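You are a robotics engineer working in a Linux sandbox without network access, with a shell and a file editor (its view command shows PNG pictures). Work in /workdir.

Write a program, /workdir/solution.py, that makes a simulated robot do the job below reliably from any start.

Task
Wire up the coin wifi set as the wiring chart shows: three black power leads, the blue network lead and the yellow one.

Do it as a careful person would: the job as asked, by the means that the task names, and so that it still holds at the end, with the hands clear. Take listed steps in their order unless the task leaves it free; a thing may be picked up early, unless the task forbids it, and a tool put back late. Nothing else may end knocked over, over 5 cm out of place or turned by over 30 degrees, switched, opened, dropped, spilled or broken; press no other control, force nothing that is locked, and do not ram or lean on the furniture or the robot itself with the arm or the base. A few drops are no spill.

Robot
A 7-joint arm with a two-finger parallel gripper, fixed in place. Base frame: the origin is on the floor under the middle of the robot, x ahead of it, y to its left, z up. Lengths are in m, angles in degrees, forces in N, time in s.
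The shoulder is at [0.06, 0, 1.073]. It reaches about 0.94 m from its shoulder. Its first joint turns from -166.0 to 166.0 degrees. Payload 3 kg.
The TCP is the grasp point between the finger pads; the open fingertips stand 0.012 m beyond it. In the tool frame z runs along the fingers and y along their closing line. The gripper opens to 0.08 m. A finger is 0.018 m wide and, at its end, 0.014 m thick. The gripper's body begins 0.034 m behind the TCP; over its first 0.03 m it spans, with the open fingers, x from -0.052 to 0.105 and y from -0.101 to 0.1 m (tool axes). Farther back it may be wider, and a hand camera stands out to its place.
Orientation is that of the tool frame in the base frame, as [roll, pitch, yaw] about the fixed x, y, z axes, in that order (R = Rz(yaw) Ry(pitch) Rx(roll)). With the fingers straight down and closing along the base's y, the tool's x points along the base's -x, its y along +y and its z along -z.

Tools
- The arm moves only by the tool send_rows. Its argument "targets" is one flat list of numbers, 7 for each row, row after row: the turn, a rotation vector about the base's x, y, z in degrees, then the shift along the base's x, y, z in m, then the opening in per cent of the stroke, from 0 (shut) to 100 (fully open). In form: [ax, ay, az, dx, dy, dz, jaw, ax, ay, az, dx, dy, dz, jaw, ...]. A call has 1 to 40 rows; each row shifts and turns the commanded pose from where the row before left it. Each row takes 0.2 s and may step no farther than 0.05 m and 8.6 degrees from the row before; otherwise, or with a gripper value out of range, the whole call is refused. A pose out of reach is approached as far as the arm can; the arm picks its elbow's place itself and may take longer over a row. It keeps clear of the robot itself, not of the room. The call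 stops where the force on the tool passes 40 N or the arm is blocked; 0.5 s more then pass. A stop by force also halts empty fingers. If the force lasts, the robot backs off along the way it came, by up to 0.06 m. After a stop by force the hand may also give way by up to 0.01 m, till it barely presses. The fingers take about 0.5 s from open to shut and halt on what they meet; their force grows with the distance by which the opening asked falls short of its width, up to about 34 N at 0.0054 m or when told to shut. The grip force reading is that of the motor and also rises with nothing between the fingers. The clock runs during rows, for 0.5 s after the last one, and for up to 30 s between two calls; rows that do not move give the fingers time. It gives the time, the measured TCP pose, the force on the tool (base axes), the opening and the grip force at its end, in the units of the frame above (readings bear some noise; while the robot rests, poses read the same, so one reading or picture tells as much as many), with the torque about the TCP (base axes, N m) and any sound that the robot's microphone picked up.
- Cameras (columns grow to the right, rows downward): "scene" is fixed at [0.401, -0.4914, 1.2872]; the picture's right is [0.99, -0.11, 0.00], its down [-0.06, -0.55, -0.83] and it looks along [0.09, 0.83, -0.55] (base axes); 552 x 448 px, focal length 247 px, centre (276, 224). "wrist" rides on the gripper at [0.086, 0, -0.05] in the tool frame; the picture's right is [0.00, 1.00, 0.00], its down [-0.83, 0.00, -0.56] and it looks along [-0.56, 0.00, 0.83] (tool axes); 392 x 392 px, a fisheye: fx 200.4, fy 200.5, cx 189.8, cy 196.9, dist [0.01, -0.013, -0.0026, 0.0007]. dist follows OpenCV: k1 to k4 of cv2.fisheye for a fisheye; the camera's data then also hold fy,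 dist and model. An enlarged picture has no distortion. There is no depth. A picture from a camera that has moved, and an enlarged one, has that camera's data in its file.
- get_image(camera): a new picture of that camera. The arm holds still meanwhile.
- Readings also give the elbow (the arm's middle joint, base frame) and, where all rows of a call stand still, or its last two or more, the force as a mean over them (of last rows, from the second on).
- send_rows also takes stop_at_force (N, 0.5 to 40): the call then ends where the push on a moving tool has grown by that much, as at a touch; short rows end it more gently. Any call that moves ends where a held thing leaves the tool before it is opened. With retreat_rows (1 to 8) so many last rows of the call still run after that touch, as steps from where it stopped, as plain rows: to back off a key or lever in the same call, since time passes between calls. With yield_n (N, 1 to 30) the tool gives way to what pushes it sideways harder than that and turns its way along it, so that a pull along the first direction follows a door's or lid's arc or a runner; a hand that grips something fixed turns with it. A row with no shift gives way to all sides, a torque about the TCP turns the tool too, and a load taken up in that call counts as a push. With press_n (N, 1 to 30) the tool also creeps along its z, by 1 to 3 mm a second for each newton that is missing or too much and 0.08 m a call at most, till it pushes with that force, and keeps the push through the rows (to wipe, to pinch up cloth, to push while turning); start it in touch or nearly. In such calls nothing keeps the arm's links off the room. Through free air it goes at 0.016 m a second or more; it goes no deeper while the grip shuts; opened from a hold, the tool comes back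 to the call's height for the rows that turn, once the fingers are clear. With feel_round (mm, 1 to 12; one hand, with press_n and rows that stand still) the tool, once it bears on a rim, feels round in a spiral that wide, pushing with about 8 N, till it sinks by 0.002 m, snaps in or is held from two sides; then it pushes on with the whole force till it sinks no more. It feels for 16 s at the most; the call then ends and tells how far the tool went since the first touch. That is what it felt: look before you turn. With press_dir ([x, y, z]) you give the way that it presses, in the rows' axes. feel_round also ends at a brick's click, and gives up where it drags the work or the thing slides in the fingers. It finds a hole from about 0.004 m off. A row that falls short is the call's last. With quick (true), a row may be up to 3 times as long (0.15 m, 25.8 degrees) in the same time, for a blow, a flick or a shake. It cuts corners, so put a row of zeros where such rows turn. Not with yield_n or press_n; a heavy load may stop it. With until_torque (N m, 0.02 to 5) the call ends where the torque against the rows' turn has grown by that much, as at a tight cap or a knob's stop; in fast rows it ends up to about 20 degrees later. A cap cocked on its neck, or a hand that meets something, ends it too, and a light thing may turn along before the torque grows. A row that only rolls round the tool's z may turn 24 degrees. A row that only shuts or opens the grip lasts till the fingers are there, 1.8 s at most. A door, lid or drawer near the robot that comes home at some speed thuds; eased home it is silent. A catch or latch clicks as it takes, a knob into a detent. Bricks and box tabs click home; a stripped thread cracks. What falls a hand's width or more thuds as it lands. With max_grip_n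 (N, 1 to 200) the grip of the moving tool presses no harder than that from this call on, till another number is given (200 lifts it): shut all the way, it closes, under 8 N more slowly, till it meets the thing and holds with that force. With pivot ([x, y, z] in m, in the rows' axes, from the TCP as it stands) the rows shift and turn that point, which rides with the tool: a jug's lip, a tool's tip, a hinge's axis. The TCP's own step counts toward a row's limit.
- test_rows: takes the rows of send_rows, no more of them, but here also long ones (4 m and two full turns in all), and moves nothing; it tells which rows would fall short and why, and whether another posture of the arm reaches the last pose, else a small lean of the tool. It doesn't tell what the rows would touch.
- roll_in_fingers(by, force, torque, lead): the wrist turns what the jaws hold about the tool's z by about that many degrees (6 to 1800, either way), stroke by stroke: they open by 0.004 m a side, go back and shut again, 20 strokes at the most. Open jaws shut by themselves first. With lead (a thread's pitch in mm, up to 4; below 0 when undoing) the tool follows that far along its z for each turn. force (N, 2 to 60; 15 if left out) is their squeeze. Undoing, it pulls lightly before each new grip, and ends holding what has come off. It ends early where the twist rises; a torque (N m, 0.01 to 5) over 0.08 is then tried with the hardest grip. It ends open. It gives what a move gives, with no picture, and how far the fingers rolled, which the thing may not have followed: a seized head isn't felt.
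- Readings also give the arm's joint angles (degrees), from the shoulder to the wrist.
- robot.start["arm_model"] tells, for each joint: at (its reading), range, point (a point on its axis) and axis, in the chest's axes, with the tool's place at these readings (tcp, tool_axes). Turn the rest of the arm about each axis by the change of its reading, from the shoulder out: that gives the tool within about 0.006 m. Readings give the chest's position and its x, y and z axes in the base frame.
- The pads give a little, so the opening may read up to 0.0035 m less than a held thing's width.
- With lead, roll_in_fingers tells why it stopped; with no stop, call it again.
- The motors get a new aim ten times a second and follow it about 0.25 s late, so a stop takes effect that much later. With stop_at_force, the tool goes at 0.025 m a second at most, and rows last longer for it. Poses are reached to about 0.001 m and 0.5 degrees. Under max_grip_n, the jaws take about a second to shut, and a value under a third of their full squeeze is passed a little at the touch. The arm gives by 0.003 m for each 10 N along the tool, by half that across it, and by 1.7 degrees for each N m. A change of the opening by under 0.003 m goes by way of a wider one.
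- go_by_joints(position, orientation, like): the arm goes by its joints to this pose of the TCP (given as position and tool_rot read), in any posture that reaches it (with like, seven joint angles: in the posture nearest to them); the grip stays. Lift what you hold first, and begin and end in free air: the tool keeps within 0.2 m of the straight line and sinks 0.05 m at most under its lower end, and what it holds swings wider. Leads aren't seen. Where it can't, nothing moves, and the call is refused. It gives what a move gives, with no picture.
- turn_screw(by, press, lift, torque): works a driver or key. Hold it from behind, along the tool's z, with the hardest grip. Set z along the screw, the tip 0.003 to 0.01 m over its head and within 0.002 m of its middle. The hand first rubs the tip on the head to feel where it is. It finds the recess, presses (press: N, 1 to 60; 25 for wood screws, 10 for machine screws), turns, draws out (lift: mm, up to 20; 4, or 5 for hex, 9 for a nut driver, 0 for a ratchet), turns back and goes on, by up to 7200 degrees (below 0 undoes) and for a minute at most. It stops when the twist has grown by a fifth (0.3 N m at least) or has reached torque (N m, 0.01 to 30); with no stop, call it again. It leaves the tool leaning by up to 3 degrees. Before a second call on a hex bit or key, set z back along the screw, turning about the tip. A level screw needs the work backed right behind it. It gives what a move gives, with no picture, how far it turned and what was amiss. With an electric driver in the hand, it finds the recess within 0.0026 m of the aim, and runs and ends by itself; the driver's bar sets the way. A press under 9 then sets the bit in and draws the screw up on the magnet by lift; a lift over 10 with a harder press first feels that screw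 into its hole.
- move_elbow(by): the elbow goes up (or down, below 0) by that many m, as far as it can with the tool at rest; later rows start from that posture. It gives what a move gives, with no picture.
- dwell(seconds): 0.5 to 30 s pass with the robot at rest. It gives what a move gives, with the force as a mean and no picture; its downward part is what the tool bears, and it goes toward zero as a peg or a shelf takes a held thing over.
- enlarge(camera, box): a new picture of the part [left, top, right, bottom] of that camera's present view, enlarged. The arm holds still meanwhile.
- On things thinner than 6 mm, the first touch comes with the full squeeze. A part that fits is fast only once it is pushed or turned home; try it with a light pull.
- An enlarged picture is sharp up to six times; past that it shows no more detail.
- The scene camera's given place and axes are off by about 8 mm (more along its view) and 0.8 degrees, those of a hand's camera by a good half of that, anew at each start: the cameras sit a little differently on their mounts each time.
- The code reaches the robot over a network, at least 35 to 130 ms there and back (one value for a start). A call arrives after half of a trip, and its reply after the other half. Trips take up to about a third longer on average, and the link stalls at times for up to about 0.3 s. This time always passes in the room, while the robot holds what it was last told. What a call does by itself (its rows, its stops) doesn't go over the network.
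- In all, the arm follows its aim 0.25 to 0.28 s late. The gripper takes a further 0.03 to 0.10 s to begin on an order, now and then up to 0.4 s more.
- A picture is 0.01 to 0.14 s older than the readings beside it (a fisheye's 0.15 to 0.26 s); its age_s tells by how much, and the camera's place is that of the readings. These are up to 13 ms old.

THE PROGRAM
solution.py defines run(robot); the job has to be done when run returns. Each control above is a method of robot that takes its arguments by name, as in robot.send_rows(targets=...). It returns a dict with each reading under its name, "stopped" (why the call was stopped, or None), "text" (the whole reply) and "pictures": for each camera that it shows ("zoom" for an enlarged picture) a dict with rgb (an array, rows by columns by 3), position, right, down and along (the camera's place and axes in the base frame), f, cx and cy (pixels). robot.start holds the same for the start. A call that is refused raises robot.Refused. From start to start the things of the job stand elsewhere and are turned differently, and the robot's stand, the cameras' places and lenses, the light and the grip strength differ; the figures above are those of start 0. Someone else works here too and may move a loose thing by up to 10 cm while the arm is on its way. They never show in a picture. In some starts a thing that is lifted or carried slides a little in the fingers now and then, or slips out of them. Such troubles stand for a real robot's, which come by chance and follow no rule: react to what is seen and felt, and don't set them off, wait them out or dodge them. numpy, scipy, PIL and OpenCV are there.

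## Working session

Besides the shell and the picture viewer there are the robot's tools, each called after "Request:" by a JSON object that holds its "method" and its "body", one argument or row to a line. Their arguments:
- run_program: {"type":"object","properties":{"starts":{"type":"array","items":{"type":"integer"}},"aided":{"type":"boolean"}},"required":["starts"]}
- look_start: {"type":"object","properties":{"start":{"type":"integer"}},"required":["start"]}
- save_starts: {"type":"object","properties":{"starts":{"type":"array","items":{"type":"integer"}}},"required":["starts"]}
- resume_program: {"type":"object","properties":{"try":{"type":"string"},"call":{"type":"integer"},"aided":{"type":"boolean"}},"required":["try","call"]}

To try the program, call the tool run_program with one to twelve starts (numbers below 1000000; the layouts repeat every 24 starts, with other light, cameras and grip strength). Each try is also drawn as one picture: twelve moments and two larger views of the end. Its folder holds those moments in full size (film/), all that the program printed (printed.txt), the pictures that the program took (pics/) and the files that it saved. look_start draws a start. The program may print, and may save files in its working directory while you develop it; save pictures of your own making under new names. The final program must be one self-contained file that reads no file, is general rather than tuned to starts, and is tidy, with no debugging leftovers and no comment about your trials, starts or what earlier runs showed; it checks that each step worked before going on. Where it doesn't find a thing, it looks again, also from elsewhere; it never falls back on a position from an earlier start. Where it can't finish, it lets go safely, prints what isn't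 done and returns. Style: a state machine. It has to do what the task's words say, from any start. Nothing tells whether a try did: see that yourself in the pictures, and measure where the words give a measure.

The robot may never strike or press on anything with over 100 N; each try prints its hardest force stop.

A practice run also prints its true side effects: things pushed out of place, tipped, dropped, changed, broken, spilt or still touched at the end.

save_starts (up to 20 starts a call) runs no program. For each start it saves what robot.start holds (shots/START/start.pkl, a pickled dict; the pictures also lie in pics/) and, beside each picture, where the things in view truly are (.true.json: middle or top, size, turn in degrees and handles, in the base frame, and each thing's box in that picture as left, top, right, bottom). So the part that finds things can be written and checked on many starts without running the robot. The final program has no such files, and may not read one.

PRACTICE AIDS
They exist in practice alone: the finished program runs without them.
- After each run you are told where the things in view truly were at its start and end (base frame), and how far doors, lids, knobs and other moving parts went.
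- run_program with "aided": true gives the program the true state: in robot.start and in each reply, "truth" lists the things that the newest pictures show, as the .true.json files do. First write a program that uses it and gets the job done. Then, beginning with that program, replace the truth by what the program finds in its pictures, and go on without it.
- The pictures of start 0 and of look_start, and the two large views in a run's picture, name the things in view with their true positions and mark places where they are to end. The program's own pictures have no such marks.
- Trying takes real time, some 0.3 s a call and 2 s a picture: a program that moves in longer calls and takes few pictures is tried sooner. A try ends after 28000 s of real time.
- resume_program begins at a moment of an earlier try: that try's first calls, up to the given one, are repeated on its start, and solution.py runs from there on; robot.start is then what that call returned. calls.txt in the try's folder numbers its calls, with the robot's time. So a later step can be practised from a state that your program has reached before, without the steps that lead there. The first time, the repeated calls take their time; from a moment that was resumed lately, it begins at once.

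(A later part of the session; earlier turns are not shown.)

Request:
{"method": "run_program", "body": {
  "starts": [8],
  "aided": true
}}

```text
start 8: the program ran to its end; ended at 11 s after 20 calls; force stops 0; side effects: none; picture: runs/003_start8/film.png
truly, at the start (base frame, m): power lead middle [0.56, 0.326, 0.742]; power plug middle [0.523, 0.169, 0.746], turned 174.0 degrees; power plug middle [0.563, 0.165, 0.746], turned 174.0 degrees; power lead middle [0.53, -0.206, 0.742]; power plug middle [0.436, -0.074, 0.746], turned 30.0 degrees; power plug middle [0.459, -0.062, 0.746], turned 29.0 degrees; power lead middle [0.488, 0.179, 0.745]; power plug middle [0.407, 0.042, 0.746], turned 158.0 degrees; power plug middle [0.445, 0.027, 0.746], turned 158.0 degrees; blue network lead middle [0.399, 0.317, 0.742]; blue network plug middle [0.418, 0.16, 0.746], turned -166.0 degrees; blue network plug middle [0.457, 0.17, 0.746], turned -166.0 degrees; yellow network lead middle [0.539, -0.079, 0.743]; yellow network plug middle [0.513, 0.031, 0.746], turned 4.0 degrees; yellow network plug middle [0.553, 0.035, 0.746], turned 4.0 degrees
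truly, at the end (base frame, m): power lead middle [0.56, 0.326, 0.742]; power plug middle [0.523, 0.169, 0.746], turned 174.0 degrees; power plug middle [0.563, 0.165, 0.746], turned 174.0 degrees; power lead middle [0.53, -0.206, 0.742]; power plug middle [0.436, -0.074, 0.746], turned 30.0 degrees; power plug middle [0.459, -0.062, 0.746], turned 29.0 degrees; power lead middle [0.488, 0.179, 0.745]; power plug middle [0.407, 0.042, 0.746], turned 158.0 degrees; power plug middle [0.445, 0.027, 0.746], turned 158.0 degrees; blue network lead middle [0.399, 0.317, 0.742]; blue network plug middle [0.418, 0.16, 0.746], turned -166.0 degrees; blue network plug middle [0.457, 0.17, 0.746], turned -166.0 degrees; yellow network lead middle [0.539, -0.079, 0.743]; yellow network plug middle [0.513, 0.031, 0.746], turned 4.0 degrees; yellow network plug middle [0.553, 0.035, 0.746], turned 4.0 degrees
0013, 0.7581]), 'along': array([ 0.7581, -0.0017, -0.6521]), 'f': 513.8, 'cx': 195.3, 'cy': 186.4, 'age_s': 0.176, 'rgb': (392, 392, 3)}
[{'name': 'power lead', 'centre': [0.56, 0.326, 0.742], 'corners': [[0.588, 0.449, 0.742], [0.558, 0.45, 0.742], [0.526, 0.19, 0.746], [0.565, 0.186, 0.746]], 'top_z': 0.746}, {'name': 'power plug', 'centre': [0.523, 0.169, 0.746], 'size': [0.012, 0.012, 0.046], 'yaw': 174.0, 'tilt': 90, 'foot_top_z': [0.74, 0.752]}, {'name': 'power plug', 'centre': [0.563, 0.165, 0.746], 'size': [0.012, 0.012, 0.046], 'yaw': 174.0, 'tilt': 90, 'foot_top_z': [0.74, 0.752]}, {'name': 'power lead', 'centre': [0.53, -0.206, 0.742], 'corners': [[0.606, -0.304, 0.742], [0.47, -0.081, 0.746], [0.447, -0.092, 0.746], [0.585, -0.321, 0.742]], 'top_z': 0.746}, {'name': 'power plug', 'centre': [0.436, -0.074, 0.746], 'size': [0.012, 0.012, 0.046], 'yaw': 30.0, 'tilt':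 90, 'foot_top_z': [0.74, 0.752]}, {'name': 'power plug', 'centre': [0.459, -0.062, 0.746], 'size': [0.012, 0.012, 0.046], 'yaw': 29.0, 'tilt': 90, 'foot_top_z': [0.74, 0.752]}, {'name': 'power lead', 'centre': [0.488, 0.179, 0.745], 'corners': [[0.556, 0.267, 0.744], [0.505, 0.289, 0.745], [0.415, 0.062, 0.746], [0.453, 0.047, 0.746]], 'top_z': 0.75}, {'name': 'power plug', 'centre': [0.407, 0.042, 0.746], 'size': [0.012, 0.012, 0.046], 'yaw': 158.0, 'tilt': 90, 'foot_top_z': [0.74, 0.752]}, {'name': 'power plug', 'centre': [0.445, 0.027, 0.746], 'size': [0.012, 0.012, 0.046], 'yaw': 158.0, 'tilt': 90, 'foot_top_z': [0.74, 0.752]}, {'name': 'blue network lead', 'centre': [0.399, 0.317, 0.742], 'corners': [[0.451, 0.192, 0.746], [0.381, 0.439, 0.742], [0.357, 0.434, 0.742], [0.412, 0.182, 0.746]], 'top_z': 0.746}, {'name': 'blue network plug', 'centre': [0.418, 0.16, 0.746], 'size': [0.015, 0.012, 0.05], 'yaw': -166.0, 'tilt': 90, 'foot_top_z': [0.74, 0.752]}, {'name': 'blue network plug', 'centre': [0.457, 0.17, 0.746], 'size': [0.015, 0.012, 0.05], 'yaw': -166.0, 'tilt': 90, 'foot_top_z': [0.74, 0.752]}, {'name': 'yellow network lead', 'centre': [0.539, -0.079, 0.743], 'corners': [[0.557, -0.154, 0.742], [0.554, 0.012, 0.746], [0.515, 0.008, 0.746], [0.526, -0.154, 0.742]], 'top_z': 0.746}, {'name': 'yellow network plug', 'centre': [0.513, 0.031, 0.746], 'size': [0.015, 0.012, 0.05], 'yaw': 4.0, 'tilt': 90, 'foot_top_z': [0.74, 0.752]}, {'name': 'yellow network plug', 'centre': [0.553, 0.035, 0.746], 'size': [0.015, 0.012, 0.05], 'yaw': 4.0, 'tilt': 90, 'foot_top_z': [0.74, 0.752]}]
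```

```bash
cd /workdir; ls -R runs/003_start8; cat runs/003_start8/calls.txt | cut -c1-200; cut -c1-600 runs/003_start8/printed.txt | sed -n 2,60p
```

```text
runs/003_start8:
calls.txt
film
film.png
pics
printed.txt
solution.py

runs/003_start8/film:
00_0s.png
01_0s.png
02_6s.png
03_6s.png
04_6s.png
05_6s.png
06_11s.png
07_11s.png
08_11s.png
09_11s.png
10_11s.png
11_11s.png

runs/003_start8/pics:
000_scene.json
000_scene.png
000_wrist.json
000_wrist.png
002_wrist.json
002_wrist.png
003_zoom.json
003_zoom.png
004_zoom.json
004_zoom.png
006_wrist.json
006_wrist.png
007_zoom.json
007_zoom.png
008_zoom.json
008_zoom.png
011_wrist.json
011_wrist.png
012_zoom.json
012_zoom.png
014_wrist.json
014_wrist.png
015_zoom.json
015_zoom.png
017_wrist.json
017_wrist.png
018_zoom.json
018_zoom.png
021_wrist.json
021_wrist.png
022_zoom.json
022_zoom.png
1 1.8 s send_rows
2 1.9 s get_image
3 1.9 s enlarge
4 2.1 s enlarge
5 4.2 s send_rows
6 4.3 s get_image
7 4.4 s enlarge
8 4.4 s enlarge
9 5.8 s send_rows
10 5.9 s get_image
11 5.9 s enlarge
12 7.3 s send_rows
13 7.4 s get_image
14 7.4 s enlarge
15 9.2 s send_rows
16 9.2 s get_image
17 9.3 s enlarge
18 10.9 s send_rows
19 10.9 s get_image
20 11.0 s enlarge
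clock: 1.8
position: [0.4192, 0.0012, 0.9471]
tool_rot: [-179.9, -0.2, -180.0]
contact_force: [1.5, -0.9, 0.1]
ft_torque: [-0.02, 0.0, 0.01]
finger_gap: 0.08
grip_force: 0.0
joint angles: [1.8, -21.1, -1.8, 161.4, -1.2, 39.9, 1.1]
elbow: [0.0218, -0.0044, 1.3963]
joints allow a turn about the tool's z of: [160.0, -250.0]
chest position: [0.0, -0.0002, 1.0731]
chest axes: [[1.0, 0.0, -0.0001], [0.0, 1.0, 0.0], [0.0001, 0.0, 1.0]] ['stopped', 'text', 'clock', 'position', 'tool_rot', 'contact_force', 'ft_torque', 'finger_gap', 'grip_force', 'joint angles', 'elbow', "joints allow a turn about the tool's z of", 'chest position', 'chest axes', 'truth', 'pictures'] []
taken
1.73 times; it has an f, cx and cy of its own
{'position': array([0.3337, 0.0013, 0.9974]), 'right': array([ 3.e-04,  1.e+00, -3.e-04]), 'down': array([ 8.284e-01, -1.000e-04,  5.601e-01]), 'along': array([ 5.601e-01, -5.000e-04, -8.284e-01]), 'f': 346.8, 'cx': 183.1, 'cy': 200.5, 'age_s': 0.201, 'rgb': (392, 392, 3)}
5.73 times; it has an f, cx and cy of its own
{'position': array([0.3337, 0.0013, 0.9973]), 'right': array([3.e-04, 1.e+00, 1.e-04]), 'down': array([ 8.282e-01, -2.000e-04,  5.605e-01]), 'along': array([ 5.605e-01, -1.000e-04, -8.282e-01]), 'f': 1148.6, 'cx': 179.3, 'cy': -18.2, 'age_s': 0.188, 'rgb': (392, 392, 3)}
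clock: 4.2
position: [0.4501, 0.2992, 0.9516]
tool_rot: [-179.7, 20.0, 179.9]
contact_force: [-0.4, 0.0, 0.5]
ft_torque: [0.07, 0.03, 0.02]
finger_gap: 0.08
grip_force: 0.1
joint angles: [3.1, -4.0, 35.0, 146.9, -27.3, 22.9, 62.5]
elbow: [0.1035, 0.0471, 1.3921]
joints allow a turn about the tool's z of: [120.0, -270.0]
chest position: [-0.0002, -0.0002, 1.0731]
chest axes: [[1.0, 0.0, 0.0], [0.0, 1.0, 0.0], [0.0, 0.0, 1.0]] ['stopped', 'text', 'clock', 'position', 'tool_rot', 'contact_force', 'ft_torque', 'finger_gap', 'grip_force', 'joint angles', 'elbow', "joints allow a turn about the tool's z of", 'chest position', 'chest axes', 'truth', 'pictures'] []
1.73 times; it has an f, cx and cy of its own
{'position': array([0.3527, 0.3   , 0.9688]), 'right': array([ 0.0022,  1.    , -0.0025]), 'down': array([5.851e-01, 7.000e-04, 8.110e-01]), 'along': array([ 0.811 , -0.0033, -0.5851]), 'f': 346.8, 'cx': 183.1, 'cy': 200.5, 'age_s': 0.174, 'rgb': (392, 392, 3)}
2.38 times; it has an f, cx and cy of its own
{'position': array([0.3529, 0.2998, 0.9688]), 'right': array([ 0.0021,  1.    , -0.002 ]), 'down': array([5.852e-01, 3.000e-04, 8.110e-01]), 'along': array([ 0.811 , -0.0029, -0.5852]), 'f': 477.3, 'cx': 195.2, 'cy': 71.1, 'age_s': 0.177, 'rgb': (392, 392, 3)}
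clock: 5.8
position: [0.5006, 0.301, 0.8222]
tool_rot: [179.7, 15.3, 179.9]
contact_force: [0.8, -0.2, 1.4]
ft_torque: [0.0, 0.03, -0.03]
finger_gap: 0.08
grip_force: 0.1
joint angles: [6.6, 24.4, 23.7, 133.1, -58.5, 19.2, 82.3]
elbow: [0.2538, 0.0566, 1.3301]
joints allow a turn about the tool's z of: [130.0, -300.0]
chest position: [-0.0001, -0.0002, 1.0731]
chest axes: [[1.0, 0.0, 0.0], [0.0, 1.0, 0.0], [0.0, 0.0, 1.0]] ['stopped', 'text', 'clock', 'position', 'tool_rot', 'contact_force', 'ft_torque', 'finger_gap', 'grip_force', 'joint angles', 'elbow', "joints allow a turn about the tool's z of", 'chest position', 'chest axes', 'truth', 'pictures'] []
2.56 times; it has an f, cx and cy of its own
{'position': array([0.4046, 0.3016, 0.8477]), 'right': array([4.0e-04, 1.0e+00, 4.5e-03]), 'down': array([ 0.6502, -0.0037,  0.7598]), 'along': array([ 0.7598,  0.0027, -0.6502]), 'f': 513.8, 'cx': 195.3, 'cy': 186.4, 'age_s': 0.196, 'rgb': (392, 392, 3)}
clock: 7.3
position: [0.5005, 0.1712, 0.8181]
tool_rot: [179.8, 14.8, -179.7]
contact_force: [1.0, -0.4, -0.3]
ft_torque: [0.02, 0.05, 0.03]
finger_gap: 0.08
grip_force: 0.0
joint angles: [-3.2, 18.3, 16.4, 143.9, -63.5, 8.7, 73.7]
elbow: [0.2349, 0.013, 1.3478]
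joints allow a turn about the tool's z of: [150.0, -290.0]
chest position: [0.0, -0.0003, 1.0731]
chest axes: [[1.0, 0.0, -0.0001], [0.0, 1.0, 0.0001], [0.0001, -0.0001, 1.0]] ['stopped', 'text', 'clock', 'position', 'tool_rot', 'contact_force', 'ft_torque', 'finger_gap', 'grip_force', 'joint angles', 'elbow', "joints allow a turn about the tool's z of", 'chest position', 'chest axes', 'truth', 'pictures'] []
```

```bash
cd /workdir; cat > dev/mont.py <<'EOF'
import sys
from PIL import Image, ImageDraw
def mont(files,out,cols=3,size=520):
    rows=(len(files)+cols-1)//cols
    W=Image.new('RGB',(size*cols,size*rows))
    for i,f in enumerate(files):
        im=Image.open(f).convert('RGB'); s=size/max(im.size)
        im=im.resize((int(im.size[0]*s),int(im.size[1]*s)),Image.LANCZOS)
        ImageDraw.Draw(im).text((3,3),'/'.join(f.split('/')[-3:]),fill=(255,0,0))
        W.paste(im,(size*(i%cols),size*(i//cols)))
    W.save(out)
if __name__=='__main__':
    mont(sys.argv[4:],sys.argv[1],int(sys.argv[2]),int(sys.argv[3]))
EOF
python3 dev/mont.py v/a.png 3 520 runs/003_start8/pics/*zoom.png runs/003_start8/pics/017_wrist.png
```

```text
(no output)
```

View /workdir/v/a.png

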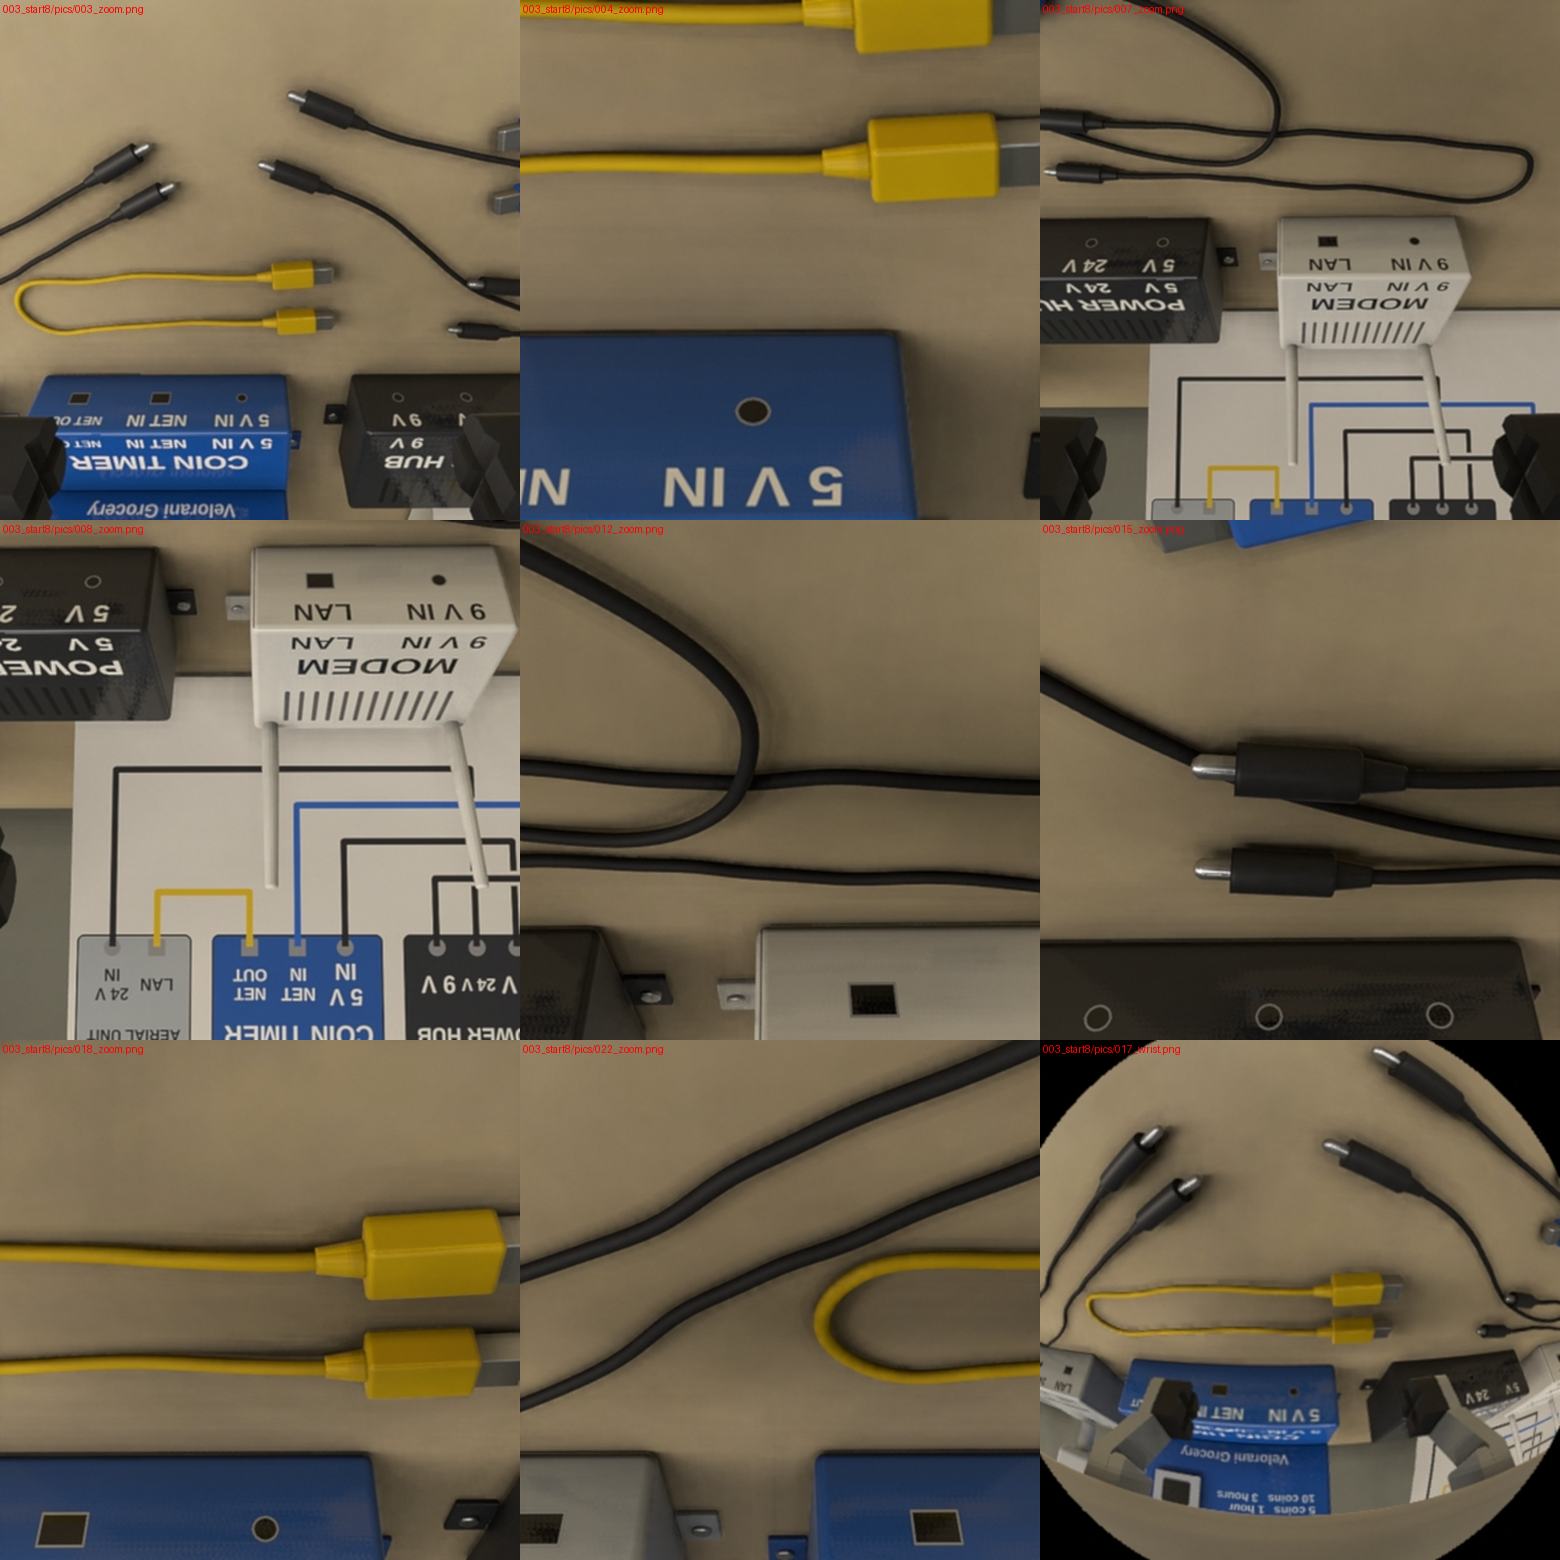

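```bash
cd /workdir; cat runs/003_start8/pics/003_zoom.json; echo; cat runs/003_start8/pics/002_wrist.json; echo; cat > dev/cam.py <<'EOF'
import json, numpy as np, cv2
from PIL import Image
class Cam:
    def __init__(s,d,rgb=None):
        s.d=d; s.rgb=rgb if rgb is not None else d['rgb']
        s.p=np.array(d['position'],float); s.R=np.array([d['right'],d['down'],d['along']],float).T
        u,_,vt=np.linalg.svd(s.R); s.R=u@vt
        s.f=d['f']; s.fy=d.get('fy',s.f); s.cx=d['cx']; s.cy=d['cy']; s.k=d.get('dist') if d.get('model')=='fisheye' else None
    def proj(s,P):
        q=(np.asarray(P,float)-s.p)@s.R
        if s.k is None:
            return np.stack([s.f*q[...,0]/q[...,2]+s.cx,s.fy*q[...,1]/q[...,2]+s.cy],-1)
        r=np.hypot(q[...,0],q[...,1])+1e-12; t=np.arctan2(r,q[...,2]); k=s.k
        td=t*(1+k[0]*t**2+k[1]*t**4+k[2]*t**6+k[3]*t**8)
        return np.stack([s.f*td*q[...,0]/r+s.cx,s.fy*td*q[...,1]/r+s.cy],-1)
    def ray(s,uv):
        uv=np.asarray(uv,float); x=(uv[...,0]-s.cx)/s.f; y=(uv[...,1]-s.cy)/s.fy
        if s.k is None: q=np.stack([x,y,np.ones_like(x)],-1)
        else:
            td=np.hypot(x,y)+1e-12; t=td.copy(); k=s.k
            for _ in range(8): t=td/(1+k[0]*t**2+k[1]*t**4+k[2]*t**6+k[3]*t**8)
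            q=np.stack([np.sin(t)*x/td,np.sin(t)*y/td,np.cos(t)],-1)
        q=q@s.R.T
        return q/np.linalg.norm(q,axis=-1,keepdims=True)
    def onplane(s,uv,p0,n):
        r=s.ray(uv); n=np.array(n,float)
        return s.p+r*(((np.array(p0)-s.p)@n)/(r@n))[...,None]
    def warp(s,o,a,b,na,nb):
        j,i=np.meshgrid(np.arange(na),np.arange(nb))
        uv=s.proj(np.array(o)+j[...,None]*np.array(a)+i[...,None]*np.array(b)).astype(np.float32)
        return cv2.remap(s.rgb,uv[...,0]-.5,uv[...,1]-.5,cv2.INTER_CUBIC)
def load(path):
    path=path.replace('.png','')
    return Cam(json.load(open(path+'.json')),np.array(Image.open(path+'.png').convert('RGB')))
EOF
cat > dev/t1.py <<'EOF'
import sys; sys.path.insert(0,'dev')
from cam import *
d='runs/003_start8/pics/'
s=392/520
c=load(d+'003_zoom')
print('timer bottom',c.onplane(np.array([[47,377],[288,377],[347,375],[519,375]])*s,[0,0,.74],[0,0,1]))
c7=load(d+'007_zoom')
print(c7.onplane(np.array([[0,218],[172,218],[240,218],[415,216]])*s,[0,0,.74],[0,0,1]))
x=0.6
print(c.onplane(np.array([[79,398],[160,398],[241,398],[398,397],[466,396],[290,432]])*s,[x,0,0],[1,0,0]))
print(c7.onplane(np.array([[51,243],[122,242],[287,241],[374,241],[241,277],[430,277],[180,278]])*s,[x,0,0],[1,0,0]))
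EOF
python3 dev/t1.py; python3 dev/mont.py v/a.png 2 800 runs/003_start8/pics/002_wrist.png runs/003_start8/pics/006_wrist.png
```

```text
{"position": [0.3337, 0.0013, 0.9974], "right": [0.0003, 1.0, -0.0003], "down": [0.8284, -0.0001, 0.5601], "along": [0.5601, -0.0005, -0.8284], "f": 346.8, "cx": 183.1, "cy": 200.5, "age_s": 0.201}
{"position": [0.3337, 0.0014, 0.9973], "right": [0.0003, 1.0, -0.0008], "down": [0.829, 0.0002, 0.5592], "along": [0.5592, -0.0009, -0.829], "f": 200.4, "cx": 189.8, "cy": 196.9, "fy": 200.5, "dist": [0.01, -0.013, -0.0026, 0.0007], "model": "fisheye", "age_s": 0.197}
timer bottom [[ 0.6159133  -0.15701295  0.74      ]
 [ 0.61590759  0.03753055  0.74      ]
 [ 0.61358607  0.08484934  0.74      ]
 [ 0.61358242  0.22313206  0.74      ]]
[[0.60904695 0.11810359 0.74      ]
 [0.60897451 0.24617629 0.74      ]
 [0.60894592 0.29671109 0.74      ]
 [0.60666933 0.42584515 0.74      ]]
[[ 6.00000000e-01 -1.17781924e-01  7.74562060e-01]
 [ 6.00000000e-01 -5.90022613e-02  7.74559019e-01]
 [ 6.00000000e-01 -2.31197651e-04  7.74555978e-01]
 [ 6.00000000e-01  1.13912799e-01  7.73638826e-01]
 [ 6.00000000e-01  1.63709742e-01  7.72720984e-01]
 [ 6.00000000e-01  3.28911749e-02  8.03266563e-01]]
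[[0.6        0.16684729 0.7710028 ]
 [0.6        0.21562637 0.77008637]
 [0.6        0.32937244 0.76912262]
 [0.6        0.38932637 0.76908089]
 [0.6        0.2977939  0.7992485 ]
 [0.6        0.42081062 0.79912942]
 [0.6        0.25809676 0.8000758 ]]
```

View /workdir/v/a.png

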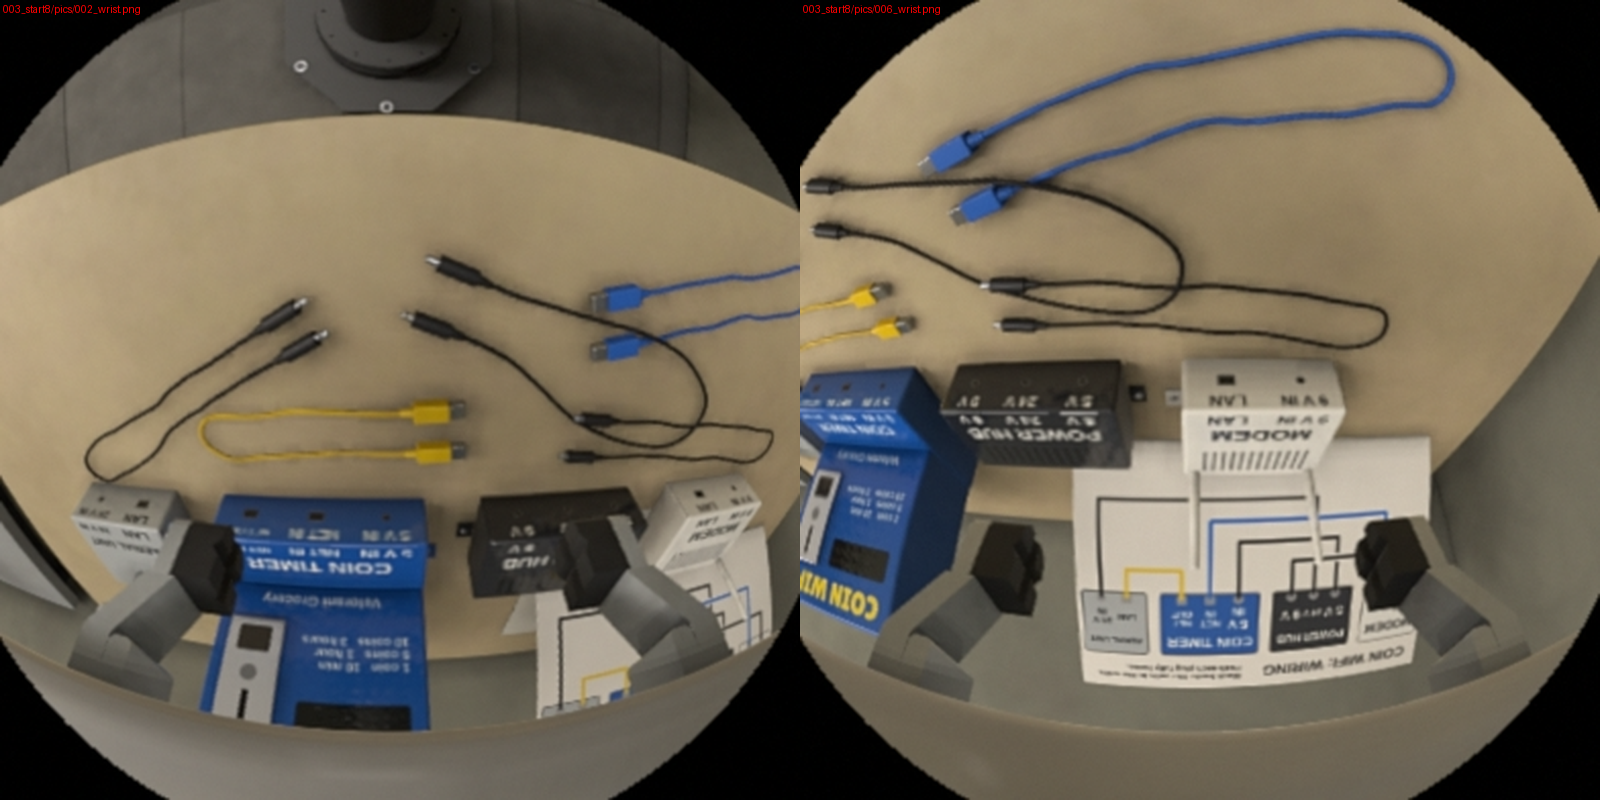

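```bash
cd /workdir; cat > dev/t2.py <<'EOF'
import sys; sys.path.insert(0,'dev')
from cam import *
d='runs/003_start8/pics/'
def box(x0,x1,y0,y1,z0,z1):
    P=np.array([[x,y,z] for x in(x0,x1) for y in (y0,y1) for z in (z0,z1)])
    E=[(i,j) for i in range(8) for j in range(i) if bin(i^j).count('1')==1]
    return [np.linspace(P[i],P[j],20) for i,j in E]
x=0.608;y=-0.06
L=box(x,x+.13,y-.095,y+.095,.74,.795)+box(x+.045,x+.13,y-.09,y+.09,.795,.99)
ims=[]
for n in ['000_wrist','002_wrist','006_wrist','000_scene']:
    c=load(d+n); S=2 if 'wrist' in n else 4
    im=cv2.resize(c.rgb,None,fx=S,fy=S,interpolation=cv2.INTER_CUBIC)
    for l in L: cv2.polylines(im,[(c.proj(l)*S).astype(np.int32)],False,(255,0,0),1)
    if S==4: im=im[400:1184,700:1484]
    ims.append(im)
Image.fromarray(np.vstack([np.hstack(ims[:2]),np.hstack(ims[2:])])).save('v/a.png')
EOF
python3 dev/t2.py
```

```text
(no output)
```

View /workdir/v/a.png

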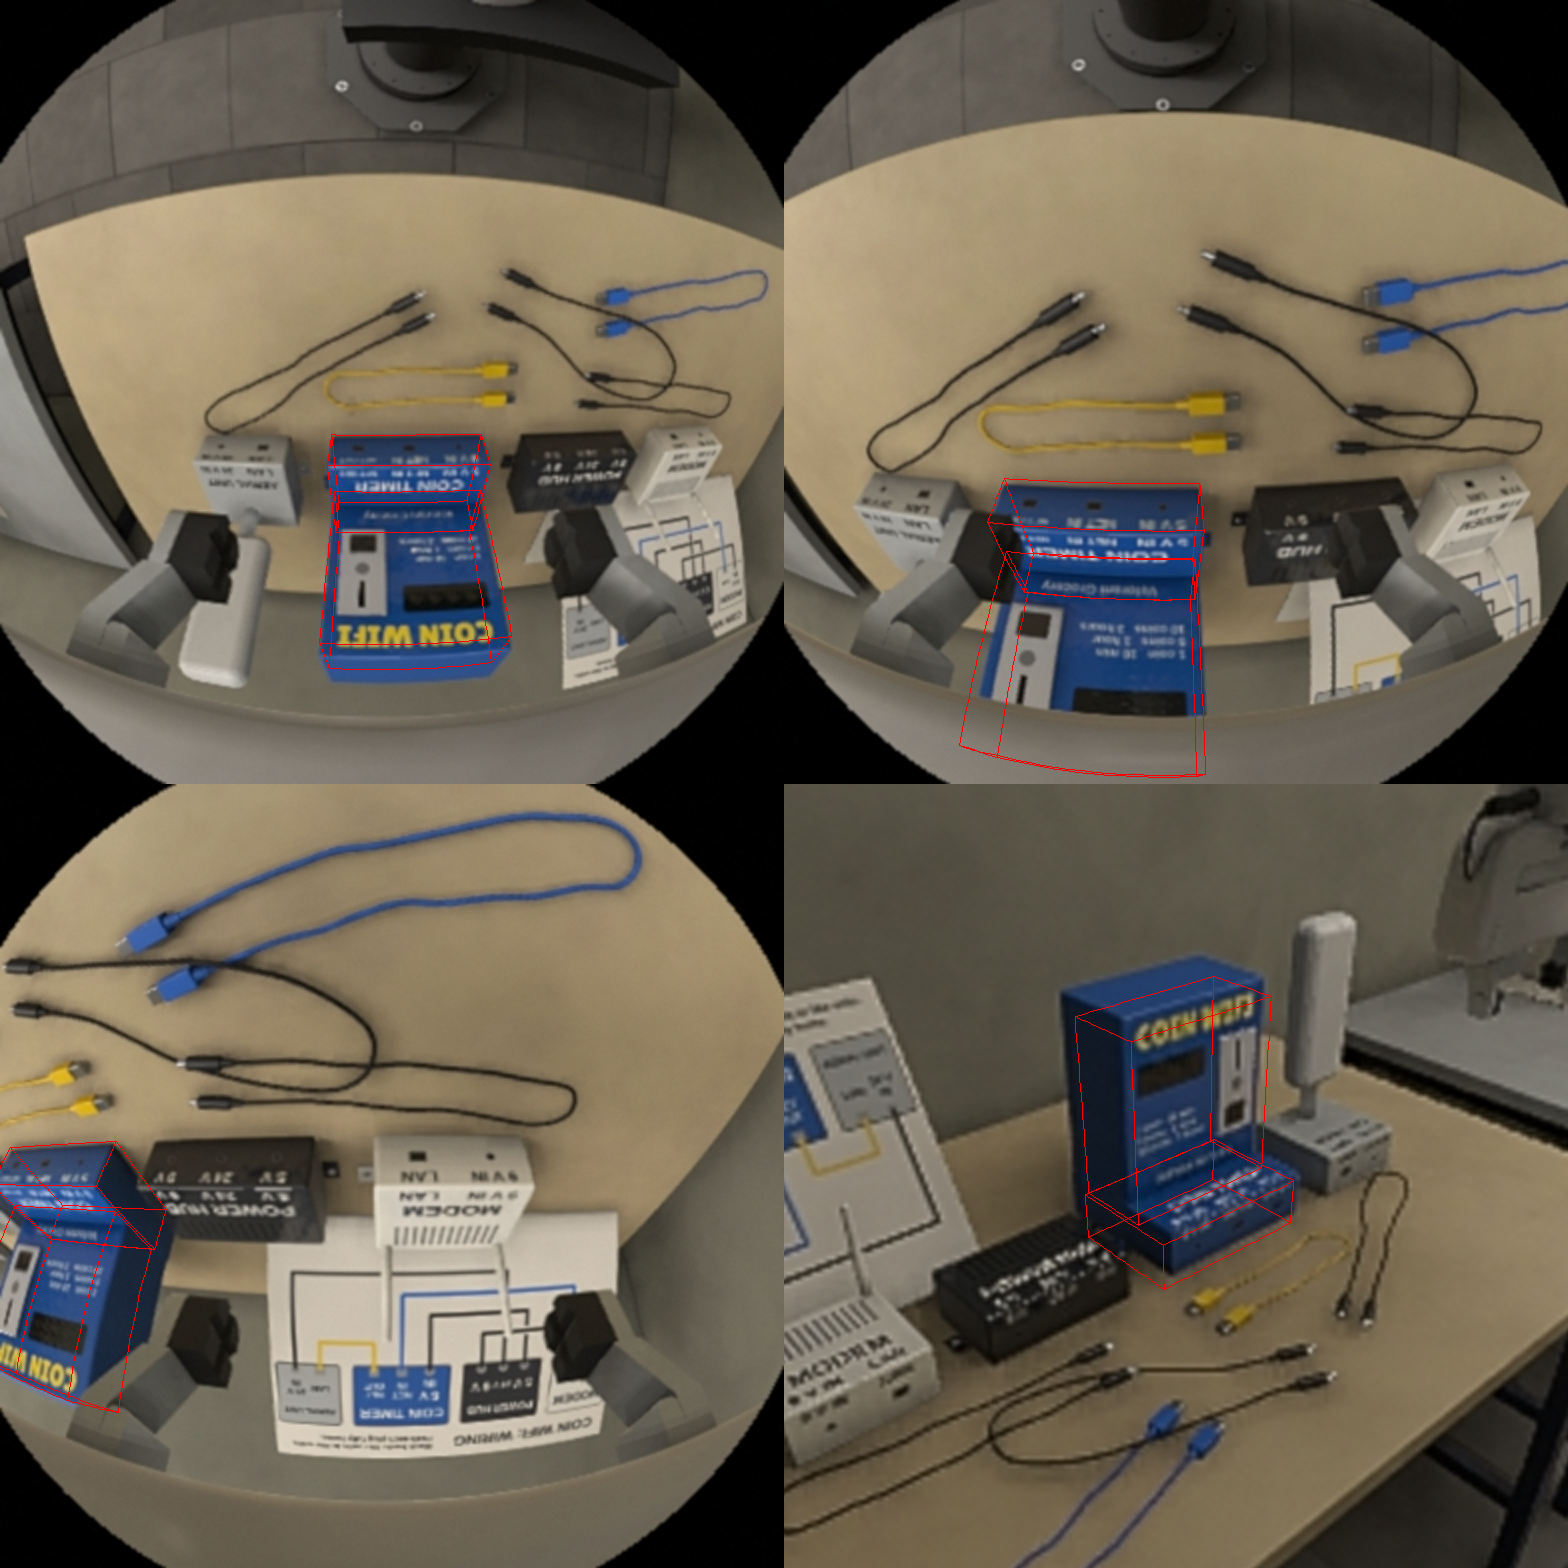

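```bash
cd /workdir; cat > dev/t3.py <<'EOF'
import sys,time; sys.path.insert(0,'dev')
from cam import *
from scipy.optimize import minimize
TZ=0.74
def edges(x0,x1,y0,y1,z0,z1):
    P=np.array([[x,y,z] for x in(x0,x1) for y in (y0,y1) for z in (z0,z1)])
    return np.vstack([np.linspace(P[i],P[j],4) for i in range(8) for j in range(i) if bin(i^j).count('1')==1])
B=[edges(0,.16,-.092,.092,0,.055),edges(.06,.16,-.092,.092,.055,.26)]
def world(P,q):
    c,s=np.cos(q[2]),np.sin(q[2])
    return P@np.array([[c,s,0],[-s,c,0],[0,0,1]])+[q[0],q[1],TZ]
def blue(rgb):
    a=rgb.astype(float)
    return (a[...,2]>1.5*a[...,0]+8)&(a[...,2]>1.18*a[...,1])
def valid(c):
    v,u=np.mgrid[:c.rgb.shape[0],:c.rgb.shape[1]]
    if c.k is None: return np.ones(u.shape,bool)
    return (np.hypot(u-c.cx,v-c.cy)<205)&(v<335)&~((v>250)&(abs(abs(u-c.cx)-105)<50)&(v>130+abs(u-c.cx)))
def sil(c,q):
    m=np.zeros(c.rgb.shape[:2],np.uint8)
    for b in B:
        W=world(b,q)
        if ((W-c.p)@c.R[:,2]).min()<0.01 and c.k is None: continue
        cv2.fillConvexPoly(m,cv2.convexHull((c.proj(W).clip(-2000,2000)*8-4).astype(np.int32)),1,shift=3)
    return m>0
def fit(cams):
    M=[]
    for c in cams:
        m=cv2.morphologyEx(blue(c.rgb).astype(np.uint8),cv2.MORPH_CLOSE,np.ones((5,5)))
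        m=cv2.morphologyEx(m,cv2.MORPH_OPEN,np.ones((5,5)))
        n,lab,st,ce=cv2.connectedComponentsWithStats(m)
        k=1+st[1:,4].argmax()
        cs,_=cv2.findContours((lab==k).astype(np.uint8),cv2.RETR_EXTERNAL,cv2.CHAIN_APPROX_SIMPLE)
        m=cv2.drawContours(np.zeros_like(m),cs,-1,1,-1)>0
        v=valid(c); M.append((m&v,v,ce[k]))
    def cost(q):
        t=0
        for c,(m,v,_) in zip(cams,M):
            s=sil(c,q)&v; t+=1-np.count_nonzero(s&m)/max(1,np.count_nonzero(s|m))
        return t/len(cams)
    c0=cams[0].onplane(M[0][2],[0,0,TZ+.11],[0,0,1])
    a0=np.arctan2(c0[1],c0[0])
    G=[(c0[0]-.09*np.cos(a)+dx,c0[1]-.09*np.sin(a)+dy,a) for a in a0+np.radians(np.arange(-80,81,20)) for dx in (-.08,-.04,0,.04,.08) for dy in (-.08,-.04,0,.04,.08)]
    G.sort(key=cost)
    R=[minimize(cost,g,method='Nelder-Mead',options=dict(initial_simplex=np.array(g)+np.vstack([np.zeros(3),np.diag([.02,.02,.2])]),xatol=1e-3,fatol=1e-3)) for g in G[:4]]
    r=min(R,key=lambda r:r.fun)
    return r.x,r.fun
if __name__=='__main__':
  tiles=[];Q={}
  for i in range(24):
    t=time.time()
    cams=[load(f'shots/{i}/pics/000_{n}') for n in ('wrist','scene')]
    q,f=fit(cams); q1,f1=fit(cams[:1])
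    Q[i]=list(q)
    T=json.load(open(f'shots/{i}/pics/000_wrist.true.json'))['things']
    P=np.array([a['centre'][:2] for a in T if 'plug' in a['name']])-q[:2]
    u=P@[np.cos(q[2]),np.sin(q[2])]
    print(i,q[:2].round(3),np.degrees(q[2]).round(1),round(f,2),'|',q1[:2].round(3),np.degrees(q1[2]).round(1),round(f1,2),round(time.time()-t,1),np.sort(-u).round(3))
  json.dump(Q,open('dev/rowq.json','w'))
EOF
python3 dev/t3.py
```

```text
0 [0.69 0.4 ] 106.3 0.29 | [0.69 0.4 ] 105.9 0.23 2.1 [-0.144 -0.125 -0.124 -0.114 -0.104 -0.06  -0.06  -0.04  -0.038 -0.034]
1 [0.613 0.501] 48.1 0.21 | [0.603 0.489] 49.7 0.13 0.9 [0.071 0.075 0.082 0.111 0.115 0.122 0.157 0.17  0.197 0.21 ]
2 [0.59  0.429] 44.5 0.25 | [0.59 0.43] 45.0 0.11 0.8 [0.052 0.091 0.144 0.148 0.178 0.185 0.193 0.229 0.234 0.269]
3 [0.408 0.453] 49.5 0.26 | [0.41  0.465] 46.3 0.27 0.7 [0.03  0.057 0.067 0.081 0.096 0.108 0.118 0.148 0.213 0.254]
4 [0.593 0.425] 49.9 0.23 | [0.586 0.438] 43.9 0.21 0.6 [0.036 0.066 0.075 0.099 0.105 0.14  0.177 0.206 0.218 0.243]
5 [0.594 0.435] 49.1 0.23 | [0.715 0.437] 139.7 0.24 0.7 [0.048 0.064 0.088 0.099 0.144 0.163 0.182 0.201 0.224 0.263]
6 [0.574 0.505] 54.2 0.23 | [0.706 0.494] 127.6 0.18 0.4 [0.026 0.066 0.11  0.148 0.229]
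7 [0.538 0.476] 125.3 0.24 | [0.535 0.484] 131.0 0.18 0.6 [-0.253 -0.24  -0.212 -0.21  -0.195 -0.193 -0.105 -0.105 -0.084 -0.081]
8 [ 0.693 -0.156] 82.0 0.29 | [ 0.708 -0.147] 90.6 0.23 0.6 [-0.3   -0.299 -0.29  -0.275 -0.17  -0.16  -0.157 -0.147 -0.061 -0.046]
9 [0.594 0.472] 124.6 0.28 | [0.599 0.483] 128.2 0.19 0.6 [-0.233 -0.219 -0.146 -0.139 -0.136 -0.135 -0.059 -0.053 -0.049 -0.047]
10 [0.518 0.421] 50.9 0.23 | [0.549 0.415] 71.7 0.18 0.6 [0.007 0.046 0.063 0.094 0.108 0.131 0.145 0.174 0.234 0.266]
11 [0.52  0.368] 40.5 0.26 | [0.514 0.364] 44.3 0.12 0.6 [0.083 0.091 0.092 0.122 0.13  0.133 0.179 0.208 0.218]
12 [0.448 0.496] 48.3 0.24 | [0.499 0.484] 80.8 0.25 0.6 [0.031 0.055 0.071 0.092 0.132 0.172 0.174 0.212 0.237 0.278]
13 [0.59  0.423] 45.4 0.28 | [0.715 0.442] 145.8 0.23 0.4 [0.052 0.08  0.086 0.119 0.157 0.18  0.197 0.199 0.235 0.275]
14 [0.581 0.503] 49.1 0.16 | [0.59  0.494] 48.3 0.15 0.4 [0.042 0.082 0.142 0.175 0.206 0.207 0.245 0.247]
15 [0.483 0.455] 50.9 0.23 | [0.566 0.442] 104.8 0.25 0.4 [0.024 0.064 0.066 0.099 0.105 0.138 0.151 0.185 0.205 0.242]
16 [0.479 0.486] 34.3 0.21 | [0.469 0.457] 48.6 0.21 0.5 [0.054 0.093 0.122 0.145 0.148 0.156 0.186 0.187 0.199 0.235]
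17 [0.587 0.498] 46.4 0.21 | [0.692 0.486] 119.7 0.16 0.4 [0.056 0.068 0.094 0.106 0.139 0.169 0.176 0.205 0.215 0.255]
18 [0.474 0.486] 60.3 0.16 | [0.571 0.507] 133.5 0.15 0.3 [0.043 0.069 0.079 0.082 0.109 0.118 0.147 0.184 0.185 0.219]
19 [0.491 0.456] 46.4 0.16 | [0.526 0.437] 81.0 0.18 0.4 [0.046 0.061 0.085 0.101 0.162 0.183 0.2   0.215 0.219 0.255]
20 [0.484 0.458] 45.9 0.22 | [0.485 0.462] 44.9 0.18 0.6 [0.05  0.067 0.09  0.106 0.142 0.145 0.178 0.179 0.198 0.234]
21 [0.571 0.396] 49.6 0.2 | [0.557 0.389] 44.8 0.21 0.6 [0.05  0.091 0.132 0.135 0.171 0.175 0.222 0.233 0.259 0.273]
22 [0.624 0.097] -2.2 0.31 | [0.626 0.086] 2.2 0.14 0.6 [0.053 0.067 0.092 0.104 0.147 0.187 0.2   0.24  0.249 0.287]
23 [0.629 0.464] 48.2 0.18 | [0.628 0.469] 45.6 0.07 0.6 [0.034 0.068 0.122 0.134 0.155 0.168 0.173 0.198 0.233 0.273]
```

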